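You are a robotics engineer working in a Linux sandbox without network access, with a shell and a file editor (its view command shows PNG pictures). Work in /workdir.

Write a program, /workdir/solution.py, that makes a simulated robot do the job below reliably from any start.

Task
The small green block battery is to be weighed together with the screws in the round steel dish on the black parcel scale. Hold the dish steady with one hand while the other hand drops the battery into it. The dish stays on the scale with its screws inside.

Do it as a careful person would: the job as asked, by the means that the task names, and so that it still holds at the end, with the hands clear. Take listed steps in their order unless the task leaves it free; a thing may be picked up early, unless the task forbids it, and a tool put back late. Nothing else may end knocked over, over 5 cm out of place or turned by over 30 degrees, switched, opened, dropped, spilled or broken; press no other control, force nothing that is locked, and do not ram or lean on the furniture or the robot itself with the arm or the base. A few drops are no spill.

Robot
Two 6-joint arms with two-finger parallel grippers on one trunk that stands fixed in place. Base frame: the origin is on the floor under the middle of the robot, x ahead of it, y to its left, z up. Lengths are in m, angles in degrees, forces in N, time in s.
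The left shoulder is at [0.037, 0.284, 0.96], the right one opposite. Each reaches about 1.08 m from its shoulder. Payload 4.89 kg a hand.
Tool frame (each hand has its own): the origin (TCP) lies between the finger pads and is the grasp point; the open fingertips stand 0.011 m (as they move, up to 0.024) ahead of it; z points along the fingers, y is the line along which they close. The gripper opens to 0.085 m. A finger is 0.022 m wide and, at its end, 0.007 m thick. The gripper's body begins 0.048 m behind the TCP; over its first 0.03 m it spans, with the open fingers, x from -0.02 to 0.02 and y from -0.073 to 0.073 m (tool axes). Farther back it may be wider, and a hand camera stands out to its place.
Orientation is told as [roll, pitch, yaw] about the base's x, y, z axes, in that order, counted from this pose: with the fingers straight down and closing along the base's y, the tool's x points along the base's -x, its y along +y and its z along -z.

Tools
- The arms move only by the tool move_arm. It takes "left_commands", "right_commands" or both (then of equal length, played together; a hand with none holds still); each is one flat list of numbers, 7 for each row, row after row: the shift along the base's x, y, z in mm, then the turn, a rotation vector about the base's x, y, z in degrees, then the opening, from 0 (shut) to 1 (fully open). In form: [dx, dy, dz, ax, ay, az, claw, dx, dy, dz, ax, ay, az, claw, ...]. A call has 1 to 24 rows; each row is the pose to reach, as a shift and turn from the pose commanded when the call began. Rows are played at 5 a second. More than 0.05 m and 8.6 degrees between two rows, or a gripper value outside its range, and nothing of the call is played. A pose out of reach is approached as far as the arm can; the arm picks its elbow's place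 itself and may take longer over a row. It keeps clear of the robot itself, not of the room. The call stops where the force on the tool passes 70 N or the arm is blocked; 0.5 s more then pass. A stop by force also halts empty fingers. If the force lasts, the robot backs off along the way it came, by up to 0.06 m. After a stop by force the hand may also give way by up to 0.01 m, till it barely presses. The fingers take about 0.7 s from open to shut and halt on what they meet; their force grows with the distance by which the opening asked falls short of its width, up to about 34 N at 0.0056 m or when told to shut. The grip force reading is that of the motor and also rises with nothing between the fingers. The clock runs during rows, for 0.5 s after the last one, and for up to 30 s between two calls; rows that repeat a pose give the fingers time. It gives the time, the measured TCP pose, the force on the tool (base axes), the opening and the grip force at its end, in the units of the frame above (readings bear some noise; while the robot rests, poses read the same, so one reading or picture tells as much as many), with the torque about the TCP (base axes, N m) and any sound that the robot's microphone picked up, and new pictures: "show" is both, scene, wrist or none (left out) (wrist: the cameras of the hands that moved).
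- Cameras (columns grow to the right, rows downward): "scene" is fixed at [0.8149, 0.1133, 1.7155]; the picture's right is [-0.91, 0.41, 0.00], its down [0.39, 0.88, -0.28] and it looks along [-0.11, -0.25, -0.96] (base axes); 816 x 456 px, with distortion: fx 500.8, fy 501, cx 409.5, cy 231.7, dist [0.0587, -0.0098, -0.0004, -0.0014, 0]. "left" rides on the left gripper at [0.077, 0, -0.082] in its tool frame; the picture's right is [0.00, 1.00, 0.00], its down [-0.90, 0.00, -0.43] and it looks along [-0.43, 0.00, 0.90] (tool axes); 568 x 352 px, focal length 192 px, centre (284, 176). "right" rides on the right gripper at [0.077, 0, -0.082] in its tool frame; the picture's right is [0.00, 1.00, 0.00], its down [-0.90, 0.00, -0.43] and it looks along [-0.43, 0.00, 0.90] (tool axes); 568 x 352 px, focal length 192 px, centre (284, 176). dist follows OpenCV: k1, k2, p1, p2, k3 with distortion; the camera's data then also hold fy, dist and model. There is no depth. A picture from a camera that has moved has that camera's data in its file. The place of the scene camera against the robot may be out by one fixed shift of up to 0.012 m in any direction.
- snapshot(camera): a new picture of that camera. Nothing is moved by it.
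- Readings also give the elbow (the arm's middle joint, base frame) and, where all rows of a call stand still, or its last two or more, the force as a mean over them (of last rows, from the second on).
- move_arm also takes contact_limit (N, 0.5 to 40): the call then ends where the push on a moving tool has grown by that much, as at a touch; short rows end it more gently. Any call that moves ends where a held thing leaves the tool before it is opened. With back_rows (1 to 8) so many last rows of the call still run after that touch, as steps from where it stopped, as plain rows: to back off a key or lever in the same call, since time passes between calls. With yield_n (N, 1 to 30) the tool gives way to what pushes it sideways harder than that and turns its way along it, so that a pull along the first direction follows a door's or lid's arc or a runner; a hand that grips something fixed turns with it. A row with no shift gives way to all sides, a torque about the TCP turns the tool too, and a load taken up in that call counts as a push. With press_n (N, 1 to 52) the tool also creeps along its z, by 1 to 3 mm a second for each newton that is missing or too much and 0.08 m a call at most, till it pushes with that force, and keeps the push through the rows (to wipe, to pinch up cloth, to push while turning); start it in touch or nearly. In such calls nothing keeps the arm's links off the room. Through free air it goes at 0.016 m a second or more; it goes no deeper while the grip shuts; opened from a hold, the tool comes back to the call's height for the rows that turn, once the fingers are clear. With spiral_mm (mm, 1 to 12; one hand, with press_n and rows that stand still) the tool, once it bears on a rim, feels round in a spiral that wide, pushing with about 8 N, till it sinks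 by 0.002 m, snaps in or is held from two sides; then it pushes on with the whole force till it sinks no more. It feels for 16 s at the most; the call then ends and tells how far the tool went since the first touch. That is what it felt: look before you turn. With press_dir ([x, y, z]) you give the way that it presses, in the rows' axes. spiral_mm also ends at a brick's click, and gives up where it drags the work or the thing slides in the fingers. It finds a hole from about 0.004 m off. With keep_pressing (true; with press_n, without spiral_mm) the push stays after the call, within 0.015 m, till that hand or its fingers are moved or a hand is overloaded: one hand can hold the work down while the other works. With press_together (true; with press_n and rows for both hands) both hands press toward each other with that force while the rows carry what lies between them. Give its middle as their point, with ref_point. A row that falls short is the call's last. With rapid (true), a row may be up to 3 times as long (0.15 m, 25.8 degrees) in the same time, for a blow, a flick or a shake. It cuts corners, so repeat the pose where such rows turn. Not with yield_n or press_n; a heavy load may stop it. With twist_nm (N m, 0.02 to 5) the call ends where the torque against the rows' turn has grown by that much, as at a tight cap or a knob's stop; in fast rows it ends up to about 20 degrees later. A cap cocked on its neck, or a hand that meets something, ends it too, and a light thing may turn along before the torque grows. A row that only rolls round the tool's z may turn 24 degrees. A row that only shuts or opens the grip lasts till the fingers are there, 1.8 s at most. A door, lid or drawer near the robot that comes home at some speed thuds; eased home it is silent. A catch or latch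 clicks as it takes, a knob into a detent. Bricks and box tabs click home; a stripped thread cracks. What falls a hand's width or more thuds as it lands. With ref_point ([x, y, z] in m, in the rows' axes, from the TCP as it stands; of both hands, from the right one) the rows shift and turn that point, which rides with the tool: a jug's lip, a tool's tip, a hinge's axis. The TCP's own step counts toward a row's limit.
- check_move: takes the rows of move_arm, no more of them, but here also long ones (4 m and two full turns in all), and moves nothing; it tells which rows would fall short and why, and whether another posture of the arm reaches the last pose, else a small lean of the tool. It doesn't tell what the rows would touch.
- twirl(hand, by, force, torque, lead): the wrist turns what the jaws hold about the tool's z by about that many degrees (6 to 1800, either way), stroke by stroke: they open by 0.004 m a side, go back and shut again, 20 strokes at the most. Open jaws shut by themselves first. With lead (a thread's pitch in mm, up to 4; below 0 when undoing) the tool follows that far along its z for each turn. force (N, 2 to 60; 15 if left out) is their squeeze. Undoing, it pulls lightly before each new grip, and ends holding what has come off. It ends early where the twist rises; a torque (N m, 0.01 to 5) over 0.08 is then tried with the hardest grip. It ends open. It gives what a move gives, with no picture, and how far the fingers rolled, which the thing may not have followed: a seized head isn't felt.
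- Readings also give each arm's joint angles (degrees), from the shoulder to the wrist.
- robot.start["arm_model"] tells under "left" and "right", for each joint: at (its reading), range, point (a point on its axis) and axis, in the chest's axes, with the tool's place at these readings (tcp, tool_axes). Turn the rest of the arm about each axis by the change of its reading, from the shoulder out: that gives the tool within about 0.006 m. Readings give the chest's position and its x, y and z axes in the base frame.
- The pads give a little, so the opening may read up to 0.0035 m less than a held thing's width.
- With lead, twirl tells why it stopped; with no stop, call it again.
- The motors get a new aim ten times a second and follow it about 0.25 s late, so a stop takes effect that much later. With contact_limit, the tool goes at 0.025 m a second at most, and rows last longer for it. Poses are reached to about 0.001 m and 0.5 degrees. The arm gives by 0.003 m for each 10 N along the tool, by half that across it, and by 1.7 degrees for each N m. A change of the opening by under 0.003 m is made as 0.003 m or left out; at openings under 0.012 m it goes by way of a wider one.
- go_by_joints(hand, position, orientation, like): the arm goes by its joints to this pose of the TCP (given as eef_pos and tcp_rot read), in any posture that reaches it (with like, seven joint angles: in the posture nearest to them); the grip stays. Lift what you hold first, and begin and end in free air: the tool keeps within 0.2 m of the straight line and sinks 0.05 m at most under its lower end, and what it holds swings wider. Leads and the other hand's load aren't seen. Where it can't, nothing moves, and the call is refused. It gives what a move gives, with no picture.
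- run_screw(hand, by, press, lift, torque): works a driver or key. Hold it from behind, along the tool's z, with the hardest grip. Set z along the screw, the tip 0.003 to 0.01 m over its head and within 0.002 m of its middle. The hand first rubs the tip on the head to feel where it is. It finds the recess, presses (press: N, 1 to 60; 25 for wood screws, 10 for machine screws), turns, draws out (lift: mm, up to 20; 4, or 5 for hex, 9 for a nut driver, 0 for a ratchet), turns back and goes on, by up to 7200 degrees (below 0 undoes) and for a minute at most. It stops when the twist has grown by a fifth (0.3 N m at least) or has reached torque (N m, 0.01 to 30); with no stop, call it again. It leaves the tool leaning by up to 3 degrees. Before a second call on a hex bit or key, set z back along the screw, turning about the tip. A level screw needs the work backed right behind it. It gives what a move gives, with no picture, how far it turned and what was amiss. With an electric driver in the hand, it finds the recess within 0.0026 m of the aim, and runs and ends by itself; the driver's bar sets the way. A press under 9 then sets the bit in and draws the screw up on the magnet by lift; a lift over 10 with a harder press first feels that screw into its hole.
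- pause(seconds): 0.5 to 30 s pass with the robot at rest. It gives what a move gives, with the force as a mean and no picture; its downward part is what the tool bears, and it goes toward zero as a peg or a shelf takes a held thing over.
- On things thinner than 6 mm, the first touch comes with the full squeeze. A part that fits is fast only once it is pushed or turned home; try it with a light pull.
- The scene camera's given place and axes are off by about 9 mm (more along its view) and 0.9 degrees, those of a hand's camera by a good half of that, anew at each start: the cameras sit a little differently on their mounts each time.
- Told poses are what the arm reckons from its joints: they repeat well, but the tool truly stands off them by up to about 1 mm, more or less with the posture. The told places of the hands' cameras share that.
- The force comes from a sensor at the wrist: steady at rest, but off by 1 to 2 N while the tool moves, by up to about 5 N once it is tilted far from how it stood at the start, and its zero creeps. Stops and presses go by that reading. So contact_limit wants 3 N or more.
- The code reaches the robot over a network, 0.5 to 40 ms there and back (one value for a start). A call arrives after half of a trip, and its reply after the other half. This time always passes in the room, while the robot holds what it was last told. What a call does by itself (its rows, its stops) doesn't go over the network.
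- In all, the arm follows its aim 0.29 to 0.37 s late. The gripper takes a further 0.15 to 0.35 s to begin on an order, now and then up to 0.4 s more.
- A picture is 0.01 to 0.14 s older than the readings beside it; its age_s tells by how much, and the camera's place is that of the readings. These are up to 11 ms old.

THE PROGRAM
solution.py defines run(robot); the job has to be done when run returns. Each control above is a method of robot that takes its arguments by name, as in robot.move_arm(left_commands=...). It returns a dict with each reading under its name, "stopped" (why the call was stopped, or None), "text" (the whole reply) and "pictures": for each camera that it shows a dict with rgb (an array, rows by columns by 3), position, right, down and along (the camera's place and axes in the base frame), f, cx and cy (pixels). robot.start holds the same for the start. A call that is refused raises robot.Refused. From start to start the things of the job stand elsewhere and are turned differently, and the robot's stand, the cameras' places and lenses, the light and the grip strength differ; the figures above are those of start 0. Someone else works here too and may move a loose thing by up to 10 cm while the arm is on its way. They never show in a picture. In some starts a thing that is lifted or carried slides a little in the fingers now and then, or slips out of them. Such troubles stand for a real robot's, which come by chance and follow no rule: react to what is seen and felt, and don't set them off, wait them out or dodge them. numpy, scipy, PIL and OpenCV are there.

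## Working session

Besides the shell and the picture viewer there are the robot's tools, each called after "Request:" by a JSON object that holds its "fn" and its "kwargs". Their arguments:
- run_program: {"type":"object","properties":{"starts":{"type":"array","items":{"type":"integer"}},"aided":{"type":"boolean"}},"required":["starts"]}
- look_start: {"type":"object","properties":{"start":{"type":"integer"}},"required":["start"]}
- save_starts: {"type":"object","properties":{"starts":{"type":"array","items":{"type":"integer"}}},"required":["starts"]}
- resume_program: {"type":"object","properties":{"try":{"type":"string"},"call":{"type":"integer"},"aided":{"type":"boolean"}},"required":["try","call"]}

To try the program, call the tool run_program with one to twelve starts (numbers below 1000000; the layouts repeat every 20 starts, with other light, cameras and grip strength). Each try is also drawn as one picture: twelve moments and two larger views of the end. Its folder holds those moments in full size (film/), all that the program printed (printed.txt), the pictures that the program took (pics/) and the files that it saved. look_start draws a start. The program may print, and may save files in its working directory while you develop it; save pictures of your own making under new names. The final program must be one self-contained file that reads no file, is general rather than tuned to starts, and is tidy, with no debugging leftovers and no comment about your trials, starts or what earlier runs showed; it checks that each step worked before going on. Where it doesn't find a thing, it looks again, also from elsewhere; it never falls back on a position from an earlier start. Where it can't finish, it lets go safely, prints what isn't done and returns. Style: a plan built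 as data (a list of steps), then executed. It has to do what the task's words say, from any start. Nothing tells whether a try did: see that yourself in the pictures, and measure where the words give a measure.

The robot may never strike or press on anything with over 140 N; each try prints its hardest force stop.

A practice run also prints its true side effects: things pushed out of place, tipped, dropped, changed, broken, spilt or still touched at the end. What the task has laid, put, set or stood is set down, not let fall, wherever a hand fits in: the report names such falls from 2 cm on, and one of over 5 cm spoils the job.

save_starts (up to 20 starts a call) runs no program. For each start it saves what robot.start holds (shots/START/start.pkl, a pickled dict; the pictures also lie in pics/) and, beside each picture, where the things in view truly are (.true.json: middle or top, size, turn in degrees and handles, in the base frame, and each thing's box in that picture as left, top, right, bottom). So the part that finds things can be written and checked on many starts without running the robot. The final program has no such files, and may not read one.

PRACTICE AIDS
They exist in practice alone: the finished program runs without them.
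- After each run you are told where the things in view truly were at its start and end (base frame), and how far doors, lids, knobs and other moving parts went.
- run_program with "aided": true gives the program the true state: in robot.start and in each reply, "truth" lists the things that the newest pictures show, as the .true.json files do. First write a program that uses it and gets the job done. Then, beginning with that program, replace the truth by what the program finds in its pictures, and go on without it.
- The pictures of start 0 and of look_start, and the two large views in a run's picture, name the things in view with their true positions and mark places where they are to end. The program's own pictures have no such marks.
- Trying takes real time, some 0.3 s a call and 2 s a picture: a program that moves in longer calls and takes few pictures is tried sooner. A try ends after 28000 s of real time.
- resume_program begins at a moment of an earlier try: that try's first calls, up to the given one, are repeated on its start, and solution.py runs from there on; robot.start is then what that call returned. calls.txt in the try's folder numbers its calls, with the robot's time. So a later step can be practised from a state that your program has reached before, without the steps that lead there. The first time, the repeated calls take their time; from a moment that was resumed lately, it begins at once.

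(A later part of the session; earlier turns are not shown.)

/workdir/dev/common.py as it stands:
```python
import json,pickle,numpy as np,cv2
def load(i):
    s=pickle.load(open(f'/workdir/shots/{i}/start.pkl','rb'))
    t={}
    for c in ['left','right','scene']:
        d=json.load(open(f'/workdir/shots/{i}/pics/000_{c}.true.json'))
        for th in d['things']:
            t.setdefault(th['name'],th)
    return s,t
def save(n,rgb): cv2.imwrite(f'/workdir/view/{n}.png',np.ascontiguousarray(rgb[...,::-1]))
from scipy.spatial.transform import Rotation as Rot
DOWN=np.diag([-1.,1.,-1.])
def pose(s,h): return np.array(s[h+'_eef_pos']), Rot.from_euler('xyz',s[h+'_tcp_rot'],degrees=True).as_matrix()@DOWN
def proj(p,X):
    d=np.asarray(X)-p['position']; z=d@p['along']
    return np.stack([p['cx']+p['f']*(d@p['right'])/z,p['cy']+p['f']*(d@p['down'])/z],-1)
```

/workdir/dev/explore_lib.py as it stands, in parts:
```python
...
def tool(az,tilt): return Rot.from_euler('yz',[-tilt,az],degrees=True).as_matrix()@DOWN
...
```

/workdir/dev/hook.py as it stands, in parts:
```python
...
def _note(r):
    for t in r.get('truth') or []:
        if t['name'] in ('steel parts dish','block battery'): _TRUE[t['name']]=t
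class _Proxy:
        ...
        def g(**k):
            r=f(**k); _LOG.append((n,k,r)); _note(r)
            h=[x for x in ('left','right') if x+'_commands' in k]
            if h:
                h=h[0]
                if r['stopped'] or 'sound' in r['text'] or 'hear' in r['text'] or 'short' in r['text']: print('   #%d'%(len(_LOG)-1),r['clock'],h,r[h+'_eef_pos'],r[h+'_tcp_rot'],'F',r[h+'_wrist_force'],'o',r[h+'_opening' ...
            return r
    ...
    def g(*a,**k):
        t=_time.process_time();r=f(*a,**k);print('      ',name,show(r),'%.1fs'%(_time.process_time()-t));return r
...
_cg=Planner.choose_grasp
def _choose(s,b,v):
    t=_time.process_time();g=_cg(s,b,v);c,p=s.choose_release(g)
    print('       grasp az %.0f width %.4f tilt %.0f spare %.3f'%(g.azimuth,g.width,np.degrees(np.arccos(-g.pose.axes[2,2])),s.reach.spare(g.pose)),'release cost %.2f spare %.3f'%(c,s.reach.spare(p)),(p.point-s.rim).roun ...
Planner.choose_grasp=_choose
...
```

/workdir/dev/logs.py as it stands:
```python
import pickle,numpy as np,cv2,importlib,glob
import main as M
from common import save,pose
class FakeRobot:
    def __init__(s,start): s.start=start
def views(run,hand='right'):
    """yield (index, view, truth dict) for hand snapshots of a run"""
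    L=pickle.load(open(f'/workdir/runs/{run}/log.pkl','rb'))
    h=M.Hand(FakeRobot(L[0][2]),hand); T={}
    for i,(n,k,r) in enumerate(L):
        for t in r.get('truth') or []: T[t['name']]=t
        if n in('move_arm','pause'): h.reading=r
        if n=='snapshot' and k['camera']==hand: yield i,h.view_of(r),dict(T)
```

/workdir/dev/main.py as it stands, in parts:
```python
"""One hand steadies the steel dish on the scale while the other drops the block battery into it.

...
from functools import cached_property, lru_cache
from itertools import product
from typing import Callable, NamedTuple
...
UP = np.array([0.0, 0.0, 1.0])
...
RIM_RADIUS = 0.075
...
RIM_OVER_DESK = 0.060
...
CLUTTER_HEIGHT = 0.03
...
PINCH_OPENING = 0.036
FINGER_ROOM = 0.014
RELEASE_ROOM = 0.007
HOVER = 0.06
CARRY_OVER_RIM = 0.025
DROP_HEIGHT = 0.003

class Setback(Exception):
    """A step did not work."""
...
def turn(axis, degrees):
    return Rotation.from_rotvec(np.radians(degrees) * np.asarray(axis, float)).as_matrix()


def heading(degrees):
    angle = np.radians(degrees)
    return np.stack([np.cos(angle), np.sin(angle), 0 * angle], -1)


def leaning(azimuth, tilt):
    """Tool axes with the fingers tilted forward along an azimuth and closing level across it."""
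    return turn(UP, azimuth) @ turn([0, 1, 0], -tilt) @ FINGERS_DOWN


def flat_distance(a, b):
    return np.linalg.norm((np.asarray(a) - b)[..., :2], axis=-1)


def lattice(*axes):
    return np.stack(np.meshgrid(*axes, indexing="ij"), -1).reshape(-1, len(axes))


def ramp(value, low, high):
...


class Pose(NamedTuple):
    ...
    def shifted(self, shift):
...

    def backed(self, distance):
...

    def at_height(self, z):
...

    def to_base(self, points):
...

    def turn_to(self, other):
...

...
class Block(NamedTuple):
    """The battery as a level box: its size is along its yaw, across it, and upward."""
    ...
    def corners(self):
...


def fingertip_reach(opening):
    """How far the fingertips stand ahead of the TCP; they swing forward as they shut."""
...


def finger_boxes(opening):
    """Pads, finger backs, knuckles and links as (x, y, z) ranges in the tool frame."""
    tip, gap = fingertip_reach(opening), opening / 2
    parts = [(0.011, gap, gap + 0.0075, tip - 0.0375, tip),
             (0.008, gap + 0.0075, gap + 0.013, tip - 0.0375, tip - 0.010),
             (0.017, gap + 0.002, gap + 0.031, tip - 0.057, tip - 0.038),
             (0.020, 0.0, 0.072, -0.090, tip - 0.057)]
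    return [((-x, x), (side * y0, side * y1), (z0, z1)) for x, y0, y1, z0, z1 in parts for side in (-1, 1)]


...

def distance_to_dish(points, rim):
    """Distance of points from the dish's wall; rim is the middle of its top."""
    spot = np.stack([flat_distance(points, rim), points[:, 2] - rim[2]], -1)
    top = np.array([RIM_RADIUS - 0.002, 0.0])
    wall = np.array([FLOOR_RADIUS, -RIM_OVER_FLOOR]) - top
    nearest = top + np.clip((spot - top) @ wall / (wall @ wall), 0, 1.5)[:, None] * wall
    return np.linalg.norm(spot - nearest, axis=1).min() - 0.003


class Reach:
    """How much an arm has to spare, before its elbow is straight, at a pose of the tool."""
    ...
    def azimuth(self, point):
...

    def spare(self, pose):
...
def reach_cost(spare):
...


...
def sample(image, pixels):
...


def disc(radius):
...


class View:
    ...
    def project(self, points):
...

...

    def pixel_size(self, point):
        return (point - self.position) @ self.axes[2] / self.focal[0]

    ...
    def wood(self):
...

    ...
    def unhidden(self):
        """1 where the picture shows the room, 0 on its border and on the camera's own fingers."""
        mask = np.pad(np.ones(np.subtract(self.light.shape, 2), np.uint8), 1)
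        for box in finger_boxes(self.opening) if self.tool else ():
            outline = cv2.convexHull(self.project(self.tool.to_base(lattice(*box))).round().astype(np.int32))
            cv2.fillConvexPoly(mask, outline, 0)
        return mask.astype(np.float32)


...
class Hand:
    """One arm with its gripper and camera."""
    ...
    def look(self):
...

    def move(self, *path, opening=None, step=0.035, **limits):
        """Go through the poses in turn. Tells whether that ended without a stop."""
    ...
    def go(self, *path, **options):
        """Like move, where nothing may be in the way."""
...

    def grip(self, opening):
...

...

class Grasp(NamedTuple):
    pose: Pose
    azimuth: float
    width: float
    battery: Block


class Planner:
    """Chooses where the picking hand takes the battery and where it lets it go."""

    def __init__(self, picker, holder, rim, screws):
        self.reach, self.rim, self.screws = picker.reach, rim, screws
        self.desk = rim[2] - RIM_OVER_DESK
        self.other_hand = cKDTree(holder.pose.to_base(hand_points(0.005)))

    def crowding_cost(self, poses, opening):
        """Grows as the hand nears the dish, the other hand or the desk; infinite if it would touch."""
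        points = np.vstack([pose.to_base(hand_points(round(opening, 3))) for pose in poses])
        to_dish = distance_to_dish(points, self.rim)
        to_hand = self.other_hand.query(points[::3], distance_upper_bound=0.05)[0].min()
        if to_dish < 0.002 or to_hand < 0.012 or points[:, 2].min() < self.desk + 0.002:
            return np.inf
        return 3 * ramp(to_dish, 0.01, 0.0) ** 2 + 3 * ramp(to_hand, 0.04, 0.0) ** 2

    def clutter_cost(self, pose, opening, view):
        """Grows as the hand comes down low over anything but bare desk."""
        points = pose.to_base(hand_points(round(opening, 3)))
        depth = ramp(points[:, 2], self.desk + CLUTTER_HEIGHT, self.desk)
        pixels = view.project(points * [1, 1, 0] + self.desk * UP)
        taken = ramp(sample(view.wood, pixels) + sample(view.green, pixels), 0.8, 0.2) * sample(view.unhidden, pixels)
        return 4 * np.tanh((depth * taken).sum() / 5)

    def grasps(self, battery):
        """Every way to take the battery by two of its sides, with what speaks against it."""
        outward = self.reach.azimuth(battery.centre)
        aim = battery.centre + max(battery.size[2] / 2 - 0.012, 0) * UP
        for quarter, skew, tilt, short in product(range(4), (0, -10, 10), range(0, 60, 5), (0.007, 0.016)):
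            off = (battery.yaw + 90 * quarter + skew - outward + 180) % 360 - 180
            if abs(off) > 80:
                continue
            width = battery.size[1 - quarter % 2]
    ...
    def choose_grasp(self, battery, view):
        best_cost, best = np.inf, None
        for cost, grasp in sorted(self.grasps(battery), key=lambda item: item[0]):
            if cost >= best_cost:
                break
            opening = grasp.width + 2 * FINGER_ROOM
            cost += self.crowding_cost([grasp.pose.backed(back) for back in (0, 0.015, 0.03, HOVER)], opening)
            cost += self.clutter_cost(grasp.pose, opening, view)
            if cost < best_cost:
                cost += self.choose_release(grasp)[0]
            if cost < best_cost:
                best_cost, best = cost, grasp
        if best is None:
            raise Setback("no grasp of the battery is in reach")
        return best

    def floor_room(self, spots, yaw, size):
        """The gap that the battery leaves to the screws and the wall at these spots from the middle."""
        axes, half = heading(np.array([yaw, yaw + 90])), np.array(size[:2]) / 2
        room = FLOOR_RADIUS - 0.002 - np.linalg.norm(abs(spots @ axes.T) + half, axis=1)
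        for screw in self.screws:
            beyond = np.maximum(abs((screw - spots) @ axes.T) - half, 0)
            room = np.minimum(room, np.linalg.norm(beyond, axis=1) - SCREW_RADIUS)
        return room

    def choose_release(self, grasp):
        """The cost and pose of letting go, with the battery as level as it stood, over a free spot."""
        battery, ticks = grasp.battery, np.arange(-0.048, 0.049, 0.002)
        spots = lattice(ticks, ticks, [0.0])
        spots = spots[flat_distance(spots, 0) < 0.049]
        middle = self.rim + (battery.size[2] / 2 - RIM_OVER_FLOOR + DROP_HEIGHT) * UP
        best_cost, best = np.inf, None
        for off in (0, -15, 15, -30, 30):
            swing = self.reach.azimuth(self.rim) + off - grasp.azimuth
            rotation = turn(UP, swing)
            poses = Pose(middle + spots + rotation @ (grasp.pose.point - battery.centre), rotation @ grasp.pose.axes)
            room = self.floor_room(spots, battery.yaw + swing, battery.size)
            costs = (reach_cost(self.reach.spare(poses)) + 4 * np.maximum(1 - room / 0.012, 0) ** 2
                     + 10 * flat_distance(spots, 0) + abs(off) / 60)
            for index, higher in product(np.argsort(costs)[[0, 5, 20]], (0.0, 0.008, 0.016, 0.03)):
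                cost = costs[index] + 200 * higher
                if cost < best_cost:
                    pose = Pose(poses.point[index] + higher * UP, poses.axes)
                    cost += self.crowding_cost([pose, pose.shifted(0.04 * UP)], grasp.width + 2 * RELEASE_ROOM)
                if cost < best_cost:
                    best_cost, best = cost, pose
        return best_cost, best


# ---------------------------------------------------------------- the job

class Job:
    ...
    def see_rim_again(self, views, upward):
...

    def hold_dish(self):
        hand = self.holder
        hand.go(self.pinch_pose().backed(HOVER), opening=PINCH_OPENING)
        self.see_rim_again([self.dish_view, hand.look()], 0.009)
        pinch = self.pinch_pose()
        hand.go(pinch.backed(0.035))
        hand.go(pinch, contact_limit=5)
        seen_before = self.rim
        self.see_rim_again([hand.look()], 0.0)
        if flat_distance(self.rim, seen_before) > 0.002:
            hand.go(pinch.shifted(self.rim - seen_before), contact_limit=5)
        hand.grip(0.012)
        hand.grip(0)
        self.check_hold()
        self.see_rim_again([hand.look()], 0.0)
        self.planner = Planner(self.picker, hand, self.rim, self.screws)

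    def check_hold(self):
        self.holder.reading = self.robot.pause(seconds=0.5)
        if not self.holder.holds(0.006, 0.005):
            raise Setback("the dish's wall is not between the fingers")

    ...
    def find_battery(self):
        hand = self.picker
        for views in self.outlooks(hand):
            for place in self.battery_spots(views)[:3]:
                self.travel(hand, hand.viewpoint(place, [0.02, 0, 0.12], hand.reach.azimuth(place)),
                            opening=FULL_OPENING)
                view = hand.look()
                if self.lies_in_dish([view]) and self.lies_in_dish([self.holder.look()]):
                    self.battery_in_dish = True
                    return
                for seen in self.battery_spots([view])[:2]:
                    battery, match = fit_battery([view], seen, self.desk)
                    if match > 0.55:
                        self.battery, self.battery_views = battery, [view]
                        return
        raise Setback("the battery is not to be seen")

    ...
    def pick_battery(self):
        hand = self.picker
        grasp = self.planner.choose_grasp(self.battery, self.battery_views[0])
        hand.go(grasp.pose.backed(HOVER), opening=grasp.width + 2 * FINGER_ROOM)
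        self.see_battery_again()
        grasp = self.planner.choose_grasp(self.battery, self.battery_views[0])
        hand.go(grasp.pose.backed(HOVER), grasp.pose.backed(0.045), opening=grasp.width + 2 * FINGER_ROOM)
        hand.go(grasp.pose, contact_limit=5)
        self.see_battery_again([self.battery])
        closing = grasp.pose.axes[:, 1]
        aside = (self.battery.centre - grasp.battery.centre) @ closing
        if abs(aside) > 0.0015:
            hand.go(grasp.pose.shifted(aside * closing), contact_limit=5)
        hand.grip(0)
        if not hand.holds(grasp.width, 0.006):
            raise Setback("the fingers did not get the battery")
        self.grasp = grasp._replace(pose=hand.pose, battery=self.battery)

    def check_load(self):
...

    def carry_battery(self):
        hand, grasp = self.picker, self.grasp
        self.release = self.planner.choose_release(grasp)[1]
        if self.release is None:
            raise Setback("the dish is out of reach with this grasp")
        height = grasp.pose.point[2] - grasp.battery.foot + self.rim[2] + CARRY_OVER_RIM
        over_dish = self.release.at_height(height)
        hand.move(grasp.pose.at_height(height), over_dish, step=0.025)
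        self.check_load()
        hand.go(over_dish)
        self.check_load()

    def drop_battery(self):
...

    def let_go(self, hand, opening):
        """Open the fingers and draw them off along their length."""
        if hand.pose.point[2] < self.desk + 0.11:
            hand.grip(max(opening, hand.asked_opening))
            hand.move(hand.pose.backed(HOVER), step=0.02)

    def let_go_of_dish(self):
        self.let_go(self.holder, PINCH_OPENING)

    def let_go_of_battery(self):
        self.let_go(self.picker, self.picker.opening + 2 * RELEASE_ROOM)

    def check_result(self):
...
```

View /workdir/view/t8.png

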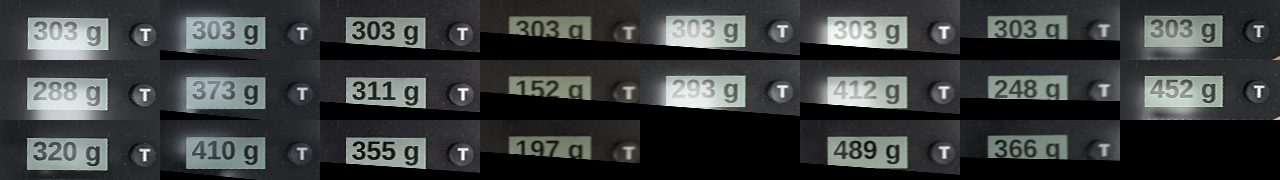

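```bash
cd /workdir/dev; python - <<'EOF'
s=open('main.py').read()
a=s.index('def finger_boxes'); b=s.index('def distance_to_dish')
new='''def finger_parts(opening):
    """The corners of the pads, finger backs, outer links and inner links, in the tool frame."""
    tip, gap = 1000 * fingertip_reach(opening), 500 * opening
    profiles_mm = [(11, [(gap, tip), (gap + 7.5, tip), (gap + 7.5, tip - 38), (gap, tip - 38)]),
                   (8, [(gap + 7.5, tip - 8), (gap + 13, tip - 18), (gap + 13, tip - 38), (gap + 7.5, tip - 38)]),
                   (13.5, [(gap + 13, tip - 38), (gap + 31, tip - 47), (68, -78), (66, -92), (30, -92)]),
                   (19.5, [(gap + 2, tip - 43), (gap + 13, tip - 40), (gap + 15, tip - 47), (20, -82), (6, -78)])]
    return [np.array([(x, side * y, z) for x in (-half, half) for y, z in profile]) / 1000
            for half, profile in profiles_mm for side in (-1, 1)]


def spread(corners, step):
    """Points no more than a step apart on all lines between a convex part's corners."""
    points = np.vstack([np.linspace(a, b, 2 + int(2 * np.linalg.norm(b - a) / step))
                        for a, b in combinations(corners, 2)])
    return np.vstack([corners, points[np.unique(np.round(points / step), axis=0, return_index=True)[1]]])


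@lru_cache(maxsize=None)
def hand_points(opening):
    """Points all over the hand, with its body, cable box and camera, in the tool frame."""
    body = [((-0.04, 0.04), (-0.04, 0.04), (-0.29, -0.078)),
            ((-0.07, -0.04), (-0.02, 0.02), (-0.135, -0.09)),
            ((0.066, 0.1), (-0.014, 0.014), (-0.112, -0.076))]
    boxes = [lattice(*[np.linspace(a, b, 2 + int((b - a) / 0.017)) for a, b in box]) for box in body]
    return np.vstack([spread(part, 0.008) for part in finger_parts(opening)] + boxes)


'''
s=s[:a]+new+s[b:]
s=s.replace("from itertools import product","from itertools import combinations, product")
s=s.replace('''        for box in finger_boxes(self.opening) if self.tool else ():
            outline = cv2.convexHull(self.project(self.tool.to_base(lattice(*box))).round().astype(np.int32))
''','''        for part in finger_parts(self.opening) if self.tool else ():
            outline = cv2.convexHull(self.project(self.tool.to_base(part)).round().astype(np.int32))
''')
open('main.py','w').write(s)
EOF
cat > t9.py <<'EOF'
from logs import *
import itertools
L=pickle.load(open('/workdir/runs/007_start5/log.pkl','rb'))
R=M.Reach(L[0][2],'right'); print(R.__dict__, len(M.hand_points(.045)))
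rim=np.array([.948,.1,.81]); b=M.Block(np.array([1.029,-.015,.7722]),0,M.BATTERY_UPRIGHT)
aim=b.centre+(b.size[2]/2-.012)*M.UP
for az in (0,10,20):
  for tilt in range(25,65,5):
    row=[]
    for short,room in ((.007,.014),(.007,.008),(.016,.014),(.016,.008)):
        p=M.Pose(aim,M.leaning(az,tilt)).backed(short)
        pts=np.vstack([p.backed(k).to_base(M.hand_points(.017+2*room)) for k in (0,.015,.03,.06)])
        row.append('%.3f/%.3f'%(R.spare(p),M.distance_to_dish(pts,rim)))
    print(az,tilt,row,'low %.3f'%(pts[:,2].min()-.75))
EOF
python t9.py
```

```text
{'base': array([ 0.059916, -0.420112,  0.9602  ]), 'length': np.float64(0.8169752022644853), 'offset': np.float64(0.1339811853592472), 'wrist': np.float64(0.10002916399475362), 'hand': np.float64(0.2420404999936202)} 1320
0 25 ['-0.036/0.004', '-0.036/0.007', '-0.033/0.005', '-0.033/0.009'] low 0.021
0 30 ['-0.023/0.001', '-0.023/0.004', '-0.018/0.003', '-0.018/0.006'] low 0.021
0 35 ['-0.011/-0.002', '-0.011/0.001', '-0.006/0.001', '-0.006/0.003'] low 0.020
0 40 ['-0.001/-0.003', '-0.001/-0.001', '0.005/-0.001', '0.005/0.000'] low 0.020
0 45 ['0.006/-0.002', '0.006/-0.003', '0.012/-0.001', '0.012/-0.000'] low 0.019
0 50 ['0.011/-0.002', '0.011/-0.002', '0.018/-0.001', '0.018/-0.002'] low 0.015
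0 55 ['0.013/-0.002', '0.013/-0.003', '0.020/-0.003', '0.020/-0.003'] low 0.003
0 60 ['0.012/-0.003', '0.012/-0.003', '0.020/-0.003', '0.020/-0.003'] low -0.008
10 25 ['-0.031/0.004', '-0.031/0.007', '-0.027/0.005', '-0.027/0.010'] low 0.021
10 30 ['-0.016/0.001', '-0.016/0.004', '-0.011/0.003', '-0.011/0.007'] low 0.021
10 35 ['-0.003/-0.001', '-0.003/0.002', '0.002/0.002', '0.002/0.005'] low 0.020
10 40 ['0.007/-0.001', '0.007/0.001', '0.013/0.001', '0.013/0.003'] low 0.020
10 45 ['0.016/-0.001', '0.016/-0.003', '0.022/-0.002', '0.022/-0.000'] low 0.019
10 50 ['0.021/-0.002', '0.021/-0.002', '0.028/-0.003', '0.028/-0.001'] low 0.015
10 55 ['0.024/-0.003', '0.024/-0.002', '0.032/-0.002', '0.032/-0.003'] low 0.003
10 60 ['0.024/-0.003', '0.024/-0.003', '0.033/-0.003', '0.033/-0.003'] low -0.008
20 25 ['-0.028/0.006', '-0.028/0.010', '-0.024/0.007', '-0.024/0.013'] low 0.021
20 30 ['-0.013/0.004', '-0.013/0.008', '-0.008/0.006', '-0.008/0.011'] low 0.021
20 35 ['0.001/0.003', '0.001/0.007', '0.006/0.006', '0.006/0.010'] low 0.020
20 40 ['0.012/0.004', '0.012/0.005', '0.018/0.005', '0.018/0.008'] low 0.020
20 45 ['0.020/0.002', '0.020/0.005', '0.027/0.004', '0.027/0.008'] low 0.019
20 50 ['0.027/0.001', '0.027/0.004', '0.034/0.004', '0.034/0.006'] low 0.015
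20 55 ['0.030/0.002', '0.030/0.003', '0.038/0.003', '0.038/0.007'] low 0.003
20 60 ['0.031/0.001', '0.031/0.003', '0.039/0.004', '0.039/0.007'] low -0.008
```

```bash
cd /workdir/dev; cat > t9.py <<'EOF'
from logs import *
import itertools
L=pickle.load(open('/workdir/runs/007_start5/log.pkl','rb'))
R=M.Reach(L[0][2],'right')
rim=np.array([.948,.1,.81]); b=M.Block(np.array([1.029,-.015,.7722]),0,M.BATTERY_UPRIGHT)
aim=b.centre+(b.size[2]/2-.012)*M.UP
face=M.lattice(np.arange(-.0125,.013,.001),[0],np.arange(-.022,.0225,.001))+b.centre
for az in (0,10,20):
  for tilt in (35,40,45,50):
    row=[]
    for short,rise,room in ((.016,0,.008),(.012,.008,.014),(.012,.008,.008),(.012,.012,.008),(.016,.012,.008)):
        p=M.Pose(aim+rise*M.UP,M.leaning(az,tilt)).backed(short)
        pts=np.vstack([p.backed(k).to_base(M.hand_points(.017+2*room)) for k in (0,.015,.03,.06)])
        l=(face-p.point)@p.axes; area=((abs(l[:,0])<.011)&(l[:,2]<.0244)&(l[:,2]>-.013)).sum()
        row.append('%.3f/%.3f/%d'%(R.spare(p),M.distance_to_dish(pts,rim),area))
    print(az,tilt,row,'low %.3f'%(pts[:,2].min()-.75))
EOF
python t9.py
```

```text
0 35 ['-0.006/0.003/456', '-0.008/0.003/369', '-0.008/0.007/369', '-0.008/0.009/269', '-0.006/0.010/191'] low 0.032
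0 40 ['0.005/0.000/455', '0.002/0.001/369', '0.002/0.004/369', '0.003/0.007/268', '0.005/0.007/190'] low 0.032
0 45 ['0.012/-0.000/460', '0.010/-0.001/362', '0.010/0.001/362', '0.011/0.003/259', '0.013/0.005/193'] low 0.031
0 50 ['0.018/-0.002/457', '0.015/-0.001/371', '0.015/0.000/371', '0.016/0.000/267', '0.019/0.001/194'] low 0.027
10 35 ['0.002/0.005/459', '0.000/0.004/372', '0.000/0.008/372', '0.000/0.010/272', '0.002/0.011/193'] low 0.032
10 40 ['0.013/0.003/459', '0.011/0.002/372', '0.011/0.005/372', '0.011/0.008/271', '0.014/0.009/193'] low 0.032
10 45 ['0.022/-0.000/460', '0.020/0.001/362', '0.020/0.004/362', '0.020/0.005/259', '0.023/0.007/193'] low 0.031
10 50 ['0.028/-0.001/462', '0.026/-0.001/373', '0.026/0.000/373', '0.027/0.003/269', '0.030/0.004/196'] low 0.027
20 35 ['0.006/0.010/472', '0.004/0.007/379', '0.004/0.012/379', '0.004/0.013/278', '0.006/0.015/201'] low 0.032
20 40 ['0.018/0.008/469', '0.016/0.006/381', '0.016/0.010/381', '0.016/0.012/278', '0.019/0.013/199'] low 0.032
20 45 ['0.027/0.008/471', '0.025/0.005/382', '0.025/0.009/382', '0.025/0.011/278', '0.028/0.012/203'] low 0.031
20 50 ['0.034/0.006/472', '0.032/0.004/382', '0.032/0.008/382', '0.032/0.009/278', '0.035/0.011/203'] low 0.027
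```

```bash
cd /workdir/dev; python - <<'EOF'
s=open('main.py').read()
a=s.index('class Grasp(NamedTuple):'); b=s.index('    def floor_room(')
new='''class Grasp(NamedTuple):
    pose: Pose
    azimuth: float
    width: float        # of the battery between the shut fingers
    opening: float      # on the way there
    battery: Block


class DeskMap:
    """Where the desk is bare, as the newest view that shows each place tells it."""
    CORNER, CELL, SHAPE = np.array([0.5, -0.7]), 0.002, (400, 700)

    def __init__(self):
        self.taken = np.ones(self.SHAPE, np.float32)

    def add(self, view, desk, battery=None):
        cells = lattice(*[np.arange(count) for count in self.SHAPE]) * self.CELL + self.CORNER
        pixels = view.project(np.c_[cells, np.full(len(cells), desk)]).reshape(*self.SHAPE, 2)
        bare = view.wood.copy()
        if battery:
            cv2.fillConvexPoly(bare, view.outline(battery._replace(size=np.add(battery.size, 0.012)).corners()), 1)
        taken = sample(cv2.GaussianBlur(bare, (0, 0), 1.0), pixels) < 0.5
        self.taken = np.where(sample(cv2.erode(view.unhidden, disc(4)), pixels) > 0.99, taken, self.taken)

    def is_taken(self, points):
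        return sample(self.taken, ((points[:, :2] - self.CORNER) / self.CELL)[:, ::-1])


class Planner:
    """Chooses where the picking hand takes the battery, which way it goes and where it lets go."""

    def __init__(self, picker, holder, rim, screws):
        self.reach, self.rim, self.screws = picker.reach, rim, screws
        self.desk, self.map = rim[2] - RIM_OVER_DESK, DeskMap()
        self.other_hand = cKDTree(holder.pose.to_base(hand_points(0.005)))

    def crowding_cost(self, poses, opening):
        """Grows as the hand nears the dish, the other hand or the desk; infinite if it would touch."""
        points = np.vstack([pose.to_base(hand_points(round(opening, 3))) for pose in poses])
        to_dish = distance_to_dish(points, self.rim)
        if to_dish < 0.002 or points[:, 2].min() < self.desk + 0.002:
            return np.inf
        to_hand = self.other_hand.query(points[::3], distance_upper_bound=0.05)[0].min()
        return np.inf if to_hand < 0.012 else 5 * ramp(to_dish, 0.012, 0.0) ** 2 + 3 * ramp(to_hand, 0.04, 0.0) ** 2

    def clutter_cost(self, pose, opening):
        """Grows as the hand comes down low over anything but bare desk."""
        points = pose.to_base(hand_points(round(opening, 3)))
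        depth = ramp(points[:, 2], self.desk + CLUTTER_HEIGHT, self.desk)
        return 4 * np.tanh((depth * self.map.is_taken(points)).sum() / 5)

    def grasps(self, battery):
        """Every way to take the battery by two of its sides, with what speaks against it."""
        outward = self.reach.azimuth(battery.centre)
        aim = battery.centre + max(battery.size[2] / 2 - 0.012, 0) * UP
        for quarter, skew, tilt, (short, higher) in product(range(4), (0, -9, 9, -18, 18), range(0, 60, 5),
                                                            ((0.007, 0.0), (0.016, 0.0), (0.012, 0.008))):
            off = (battery.yaw + 90 * quarter + skew - outward + 180) % 360 - 180
            if abs(off) > 80 or higher > battery.size[2] / 4:
                continue
            width, length = battery.size[1 - quarter % 2], battery.size[quarter % 2]
            pose = Pose(aim + higher * UP, leaning(outward + off, tilt)).backed(short)
            lowest = pose.to_base(hand_points(width))[:, 2].min()
            pose = pose.shifted(max(battery.foot + 0.004 - lowest, 0) * UP)
            cost = (tilt / 25 + (off / 50) ** 2 + abs(skew) / 6 + 40 * width + 60 * short + 100 * higher
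                    + reach_cost(self.reach.spare(pose)))
            span = abs(heading(skew)[:2]) @ [width, length]
            for room, tight in ((0.013, 0.0), (0.006, 0.7)) if np.isfinite(cost) else ():
                yield float(cost + tight), Grasp(pose, outward + off, width, span + 2 * room, battery)

    def choose_grasp(self, battery):
        best_cost, best = np.inf, None
        for cost, grasp in sorted(self.grasps(battery), key=lambda item: item[0]):
            if cost >= best_cost:
                break
            cost += self.clutter_cost(grasp.pose, grasp.opening)
            if cost < best_cost:
                cost += self.crowding_cost([grasp.pose.backed(back) for back in (0, 0.01, 0.02, 0.035, HOVER)],
                                           grasp.opening)
            if cost < best_cost:
                cost += self.choose_release(grasp, best_cost - cost)[0]
            if cost < best_cost:
                best_cost, best = cost, grasp
        if best is None:
            raise Setback("no grasp of the battery is in reach")
        return best

'''
s=s[:a]+new+s[b:]
s=s.replace('''    def choose_release(self, grasp):
''','''    def choose_release(self, grasp, most_cost=np.inf):
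''')
s=s.replace('''        best_cost, best = np.inf, None
        for off in (0, -15, 15, -30, 30):''','''        best_cost, best = most_cost, None
        for off in (0, -15, 15, -30, 30):''')
s=s.replace('''        return best_cost, best


# ---------------------------------------------------------------- the job''','''        return (best_cost, best) if best else (np.inf, None)

    def carry_path(self, grasp, release):
        """Poses from a grasp to over the release: in from the desk's edge first, no higher than needed."""
        start, spin = grasp.pose, grasp.pose.turn_to(release)
        end = release.at_height(start.point[2]).point
        bend = np.array([end[0], start.point[1], end[2]])
        share = np.linspace(0, 1, 60)[:, None]
        track = bend + (1 - share) ** 3 * (start.point - bend) + share ** 3 * (end - bend)
        run = np.r_[0, np.cumsum(flat_distance(track[1:], track[:-1]))]
        marks = np.linspace(0, run[-1], 2 + int(max(run[-1] / 0.02, np.linalg.norm(spin) / 6)))
        poses = [Pose(np.array([np.interp(mark, run, column) for column in track.T]),
                      turn(spin, mark / (run[-1] + 1e-9)) @ start.axes) for mark in marks]
        load = (spread(grasp.battery.corners(), 0.006) - start.point) @ start.axes
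        lifts = []
        for pose in poses:
            points = pose.to_base(np.vstack([load, hand_points(round(grasp.width, 3))]))
            under = np.where(flat_distance(points, self.rim) < RIM_RADIUS + 0.012, self.rim[2] + CARRY_OVER_RIM,
                             self.desk + CARRY_OVER_DESK + CLUTTER_HEIGHT * self.map.is_taken(points))
            lifts.append(max((under - points[:, 2]).max(), 0.0))
        ahead = np.maximum(marks[None] - marks[:, None] - 0.01, 0)
        lifts = (np.array(lifts) - 1.2 * ahead).max(1)
        return [pose.shifted(lift * UP) for pose, lift in zip(poses, lifts)]


# ---------------------------------------------------------------- the job''')
s=s.replace('''FINGER_ROOM = 0.014
''','')
s=s.replace('''CARRY_OVER_RIM = 0.025
''','''CARRY_OVER_DESK = 0.012
CARRY_OVER_RIM = 0.02
''')
s=s.replace('''    def pixel_size(self, point):''','''    def outline(self, corners):
        return cv2.convexHull(self.project(corners).round().astype(np.int32))

    def pixel_size(self, point):''')
s=s.replace('''            outline = cv2.convexHull(self.project(self.tool.to_base(part)).round().astype(np.int32))
            cv2.fillConvexPoly(mask, outline, 0)
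''','''            cv2.fillConvexPoly(mask, self.outline(self.tool.to_base(part)), 0)
''')
s=s.replace('''        hand.grip(0)
        self.check_hold()
        self.see_rim_again([hand.look()], 0.0)
        self.planner = Planner(self.picker, hand, self.rim, self.screws)
''','''        hand.grip(0)
        hand.move(hand.pose.shifted(-0.0006 * UP))
        self.check_hold()
        self.see_rim_again([hand.look()], 0.0)
        self.planner = Planner(self.picker, hand, self.rim, self.screws)
        for view in (self.picker.first_view, self.dish_view):
            self.planner.map.add(view, self.desk)
''')
s=s.replace('''                        self.battery, self.battery_views = battery, [view]
''','''                        self.battery, self.battery_views = battery, [view]
                        self.planner.map.add(view, self.desk, battery)
''')
s=s.replace("self.planner.choose_grasp(self.battery, self.battery_views[0])","self.planner.choose_grasp(self.battery)")
s=s.replace("opening=grasp.width + 2 * FINGER_ROOM","opening=grasp.opening")
s=s.replace('''        height = grasp.pose.point[2] - grasp.battery.foot + self.rim[2] + CARRY_OVER_RIM
        over_dish = self.release.at_height(height)
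        hand.move(grasp.pose.at_height(height), over_dish, step=0.025)
        self.check_load()
        hand.go(over_dish)
        self.check_load()
''','''        path = self.planner.carry_path(grasp, self.release)
        hand.move(*path)
        hand.look()
        self.check_load()
        hand.go(path[-1])
        self.check_load()
''')
s=s.replace('''            hand.move(hand.pose.backed(HOVER), step=0.02)

    def let_go_of_dish(self):
        self.let_go(self.holder, PINCH_OPENING)

    def let_go_of_battery(self):
        self.let_go(self.picker, self.picker.opening + 2 * RELEASE_ROOM)
''','''            hand.move(hand.pose.shifted(rise * UP), hand.pose.shifted(rise * UP).backed(HOVER), step=0.02)

    def let_go_of_dish(self):
        self.let_go(self.holder, PINCH_OPENING, 0.0)

    def let_go_of_battery(self):
        self.let_go(self.picker, self.picker.opening + 2 * RELEASE_ROOM, 0.03)
''').replace("def let_go(self, hand, opening):","def let_go(self, hand, opening, rise):")
open('main.py','w').write(s)
h=open('hook.py').read()
h=h.replace("def _choose(s,b,v):","def _choose(s,b):").replace("_cg(s,b,v)","_cg(s,b)").replace("'       grasp az %.0f width %.4f tilt %.0f spare %.3f'%(g.azimuth,g.width,","'       grasp az %.0f width %.4f open %.3f tilt %.0f spare %.3f'%(g.azimuth,g.width,g.opening,")
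open('hook.py','w').write(h)
EOF
cat > t10.py <<'EOF'
from logs import *
import sys,time
tiles=[]
for run in sorted(glob.glob('/workdir/runs/'+sys.argv[1]+'*')):
    L=pickle.load(open(run+'/log.pkl','rb')); name=run.split('/')[-1]
    T={}
    for _,_,r in L[:18]:
        for t in r.get('truth') or []: T[t['name']]=t
    hs={h:M.Hand(FakeRobot(L[0][2]),h) for h in('left','right')}
    hs['left'].reading=L[12][2]
    rim=np.array(T['steel parts dish']['centre'])+[0,0,.021]
    P=M.Planner(hs['right'],hs['left'],rim,np.array([[-.018,-.012,0],[.02,-.018,0],[.01,.02,0]]))
    t=T['block battery']; b=M.Block(np.array(t['centre'])-[0,0,.0017],t['yaw'],M.BATTERY_UPRIGHT)
    P.map.add(hs['right'].first_view,.75); P.map.add([v for i,v,_ in views(name,'left') if i==4][0],.75)
    P.map.add([v for i,v,_ in views(name) if i==17][0],.75,b)
    t0=time.time(); g=P.choose_grasp(b); c,rel=P.choose_release(g); path=P.carry_path(g,rel)
    print(name,'az %.0f open %.3f tilt %.0f spare %.3f z %.3f'%(g.azimuth,g.opening,np.degrees(np.arccos(-g.pose.axes[2,2])),P.reach.spare(g.pose),g.pose.point[2]),'%.1fs'%(time.time()-t0),[int(1000*(p.point[2]-g.pose.point[2])) for p in path],'minspare %.3f'%min(P.reach.spare(p) for p in path))
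    im=np.repeat((255-P.map.taken*150).astype(np.uint8)[...,None],3,2).copy()
    f=lambda p:tuple((((p[:2]-P.map.CORNER)/.002)[::-1]).round().astype(int).tolist())
    cv2.circle(im,f(rim),37,(0,0,255),1)
    for p in path: cv2.circle(im,f(p.point),2,(255,0,0),-1)
    tiles.append(im[80:360,100:500][::-1,::-1])
while len(tiles)%4: tiles.append(tiles[0]*0)
save('t10',np.vstack([np.hstack(tiles[i:i+4]) for i in range(0,len(tiles),4)]))
EOF
python t10.py 007
```

```text
007_start11 az 64 open 0.043 tilt 35 spare 0.040 z 0.796 0.2s [11, 11, 11, 11, 11, 11, 23, 46, 69, 79, 79, 79, 79] minspare 0.026
007_start2 az 2 open 0.043 tilt 10 spare 0.036 z 0.798 0.3s [11, 11, 11, 11, 11, 11, 11, 11, 11, 11, 11, 11, 11, 20, 44, 68, 79, 79, 79, 79] minspare 0.021
007_start3 az 0 open 0.051 tilt 25 spare 0.192 z 0.789 0.4s [11, 11, 11, 11, 11, 11, 11, 11, 11, 11, 11, 11, 23, 46, 68, 79, 79, 79, 79] minspare 0.026
007_start4 az 5 open 0.051 tilt 25 spare 0.208 z 0.789 0.2s [11, 11, 11, 11, 11, 11, 11, 11, 11, 11, 11, 24, 47, 69, 79, 79, 79, 79] minspare 0.032
007_start5 az 18 open 0.036 tilt 50 spare 0.033 z 0.793 0.2s [16, 19, 24, 47, 69, 79, 79, 79, 79, 79, 79, 79] minspare 0.035
007_start6 az -1 open 0.043 tilt 30 spare 0.076 z 0.789 0.2s [11, 11, 11, 11, 11, 11, 11, 11, 11, 11, 11, 11, 11, 11, 11, 11, 20, 44, 68, 79, 79, 79, 79] minspare 0.024
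007_start8 az 15 open 0.051 tilt 40 spare 0.199 z 0.788 0.4s [12, 12, 12, 12, 12, 12, 12, 12, 12, 12, 22, 45, 69, 80, 80, 80, 80] minspare 0.032
007_start9 az -9 open 0.051 tilt 30 spare 0.144 z 0.789 0.4s [11, 11, 11, 11, 21, 45, 68, 79, 79, 79, 79] minspare 0.023
```

View /workdir/view/t10.png

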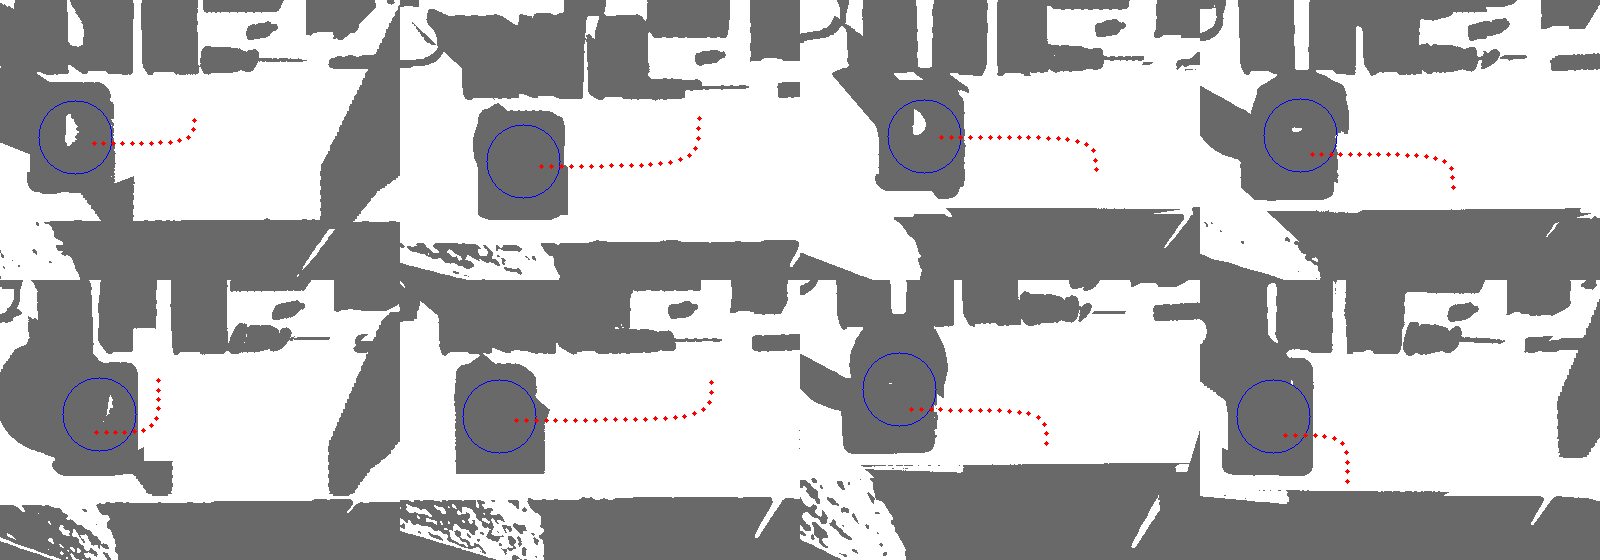

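```bash
cd /workdir/dev; cat main.py hook.py > ../solution.py
```

```text
(no output)
```

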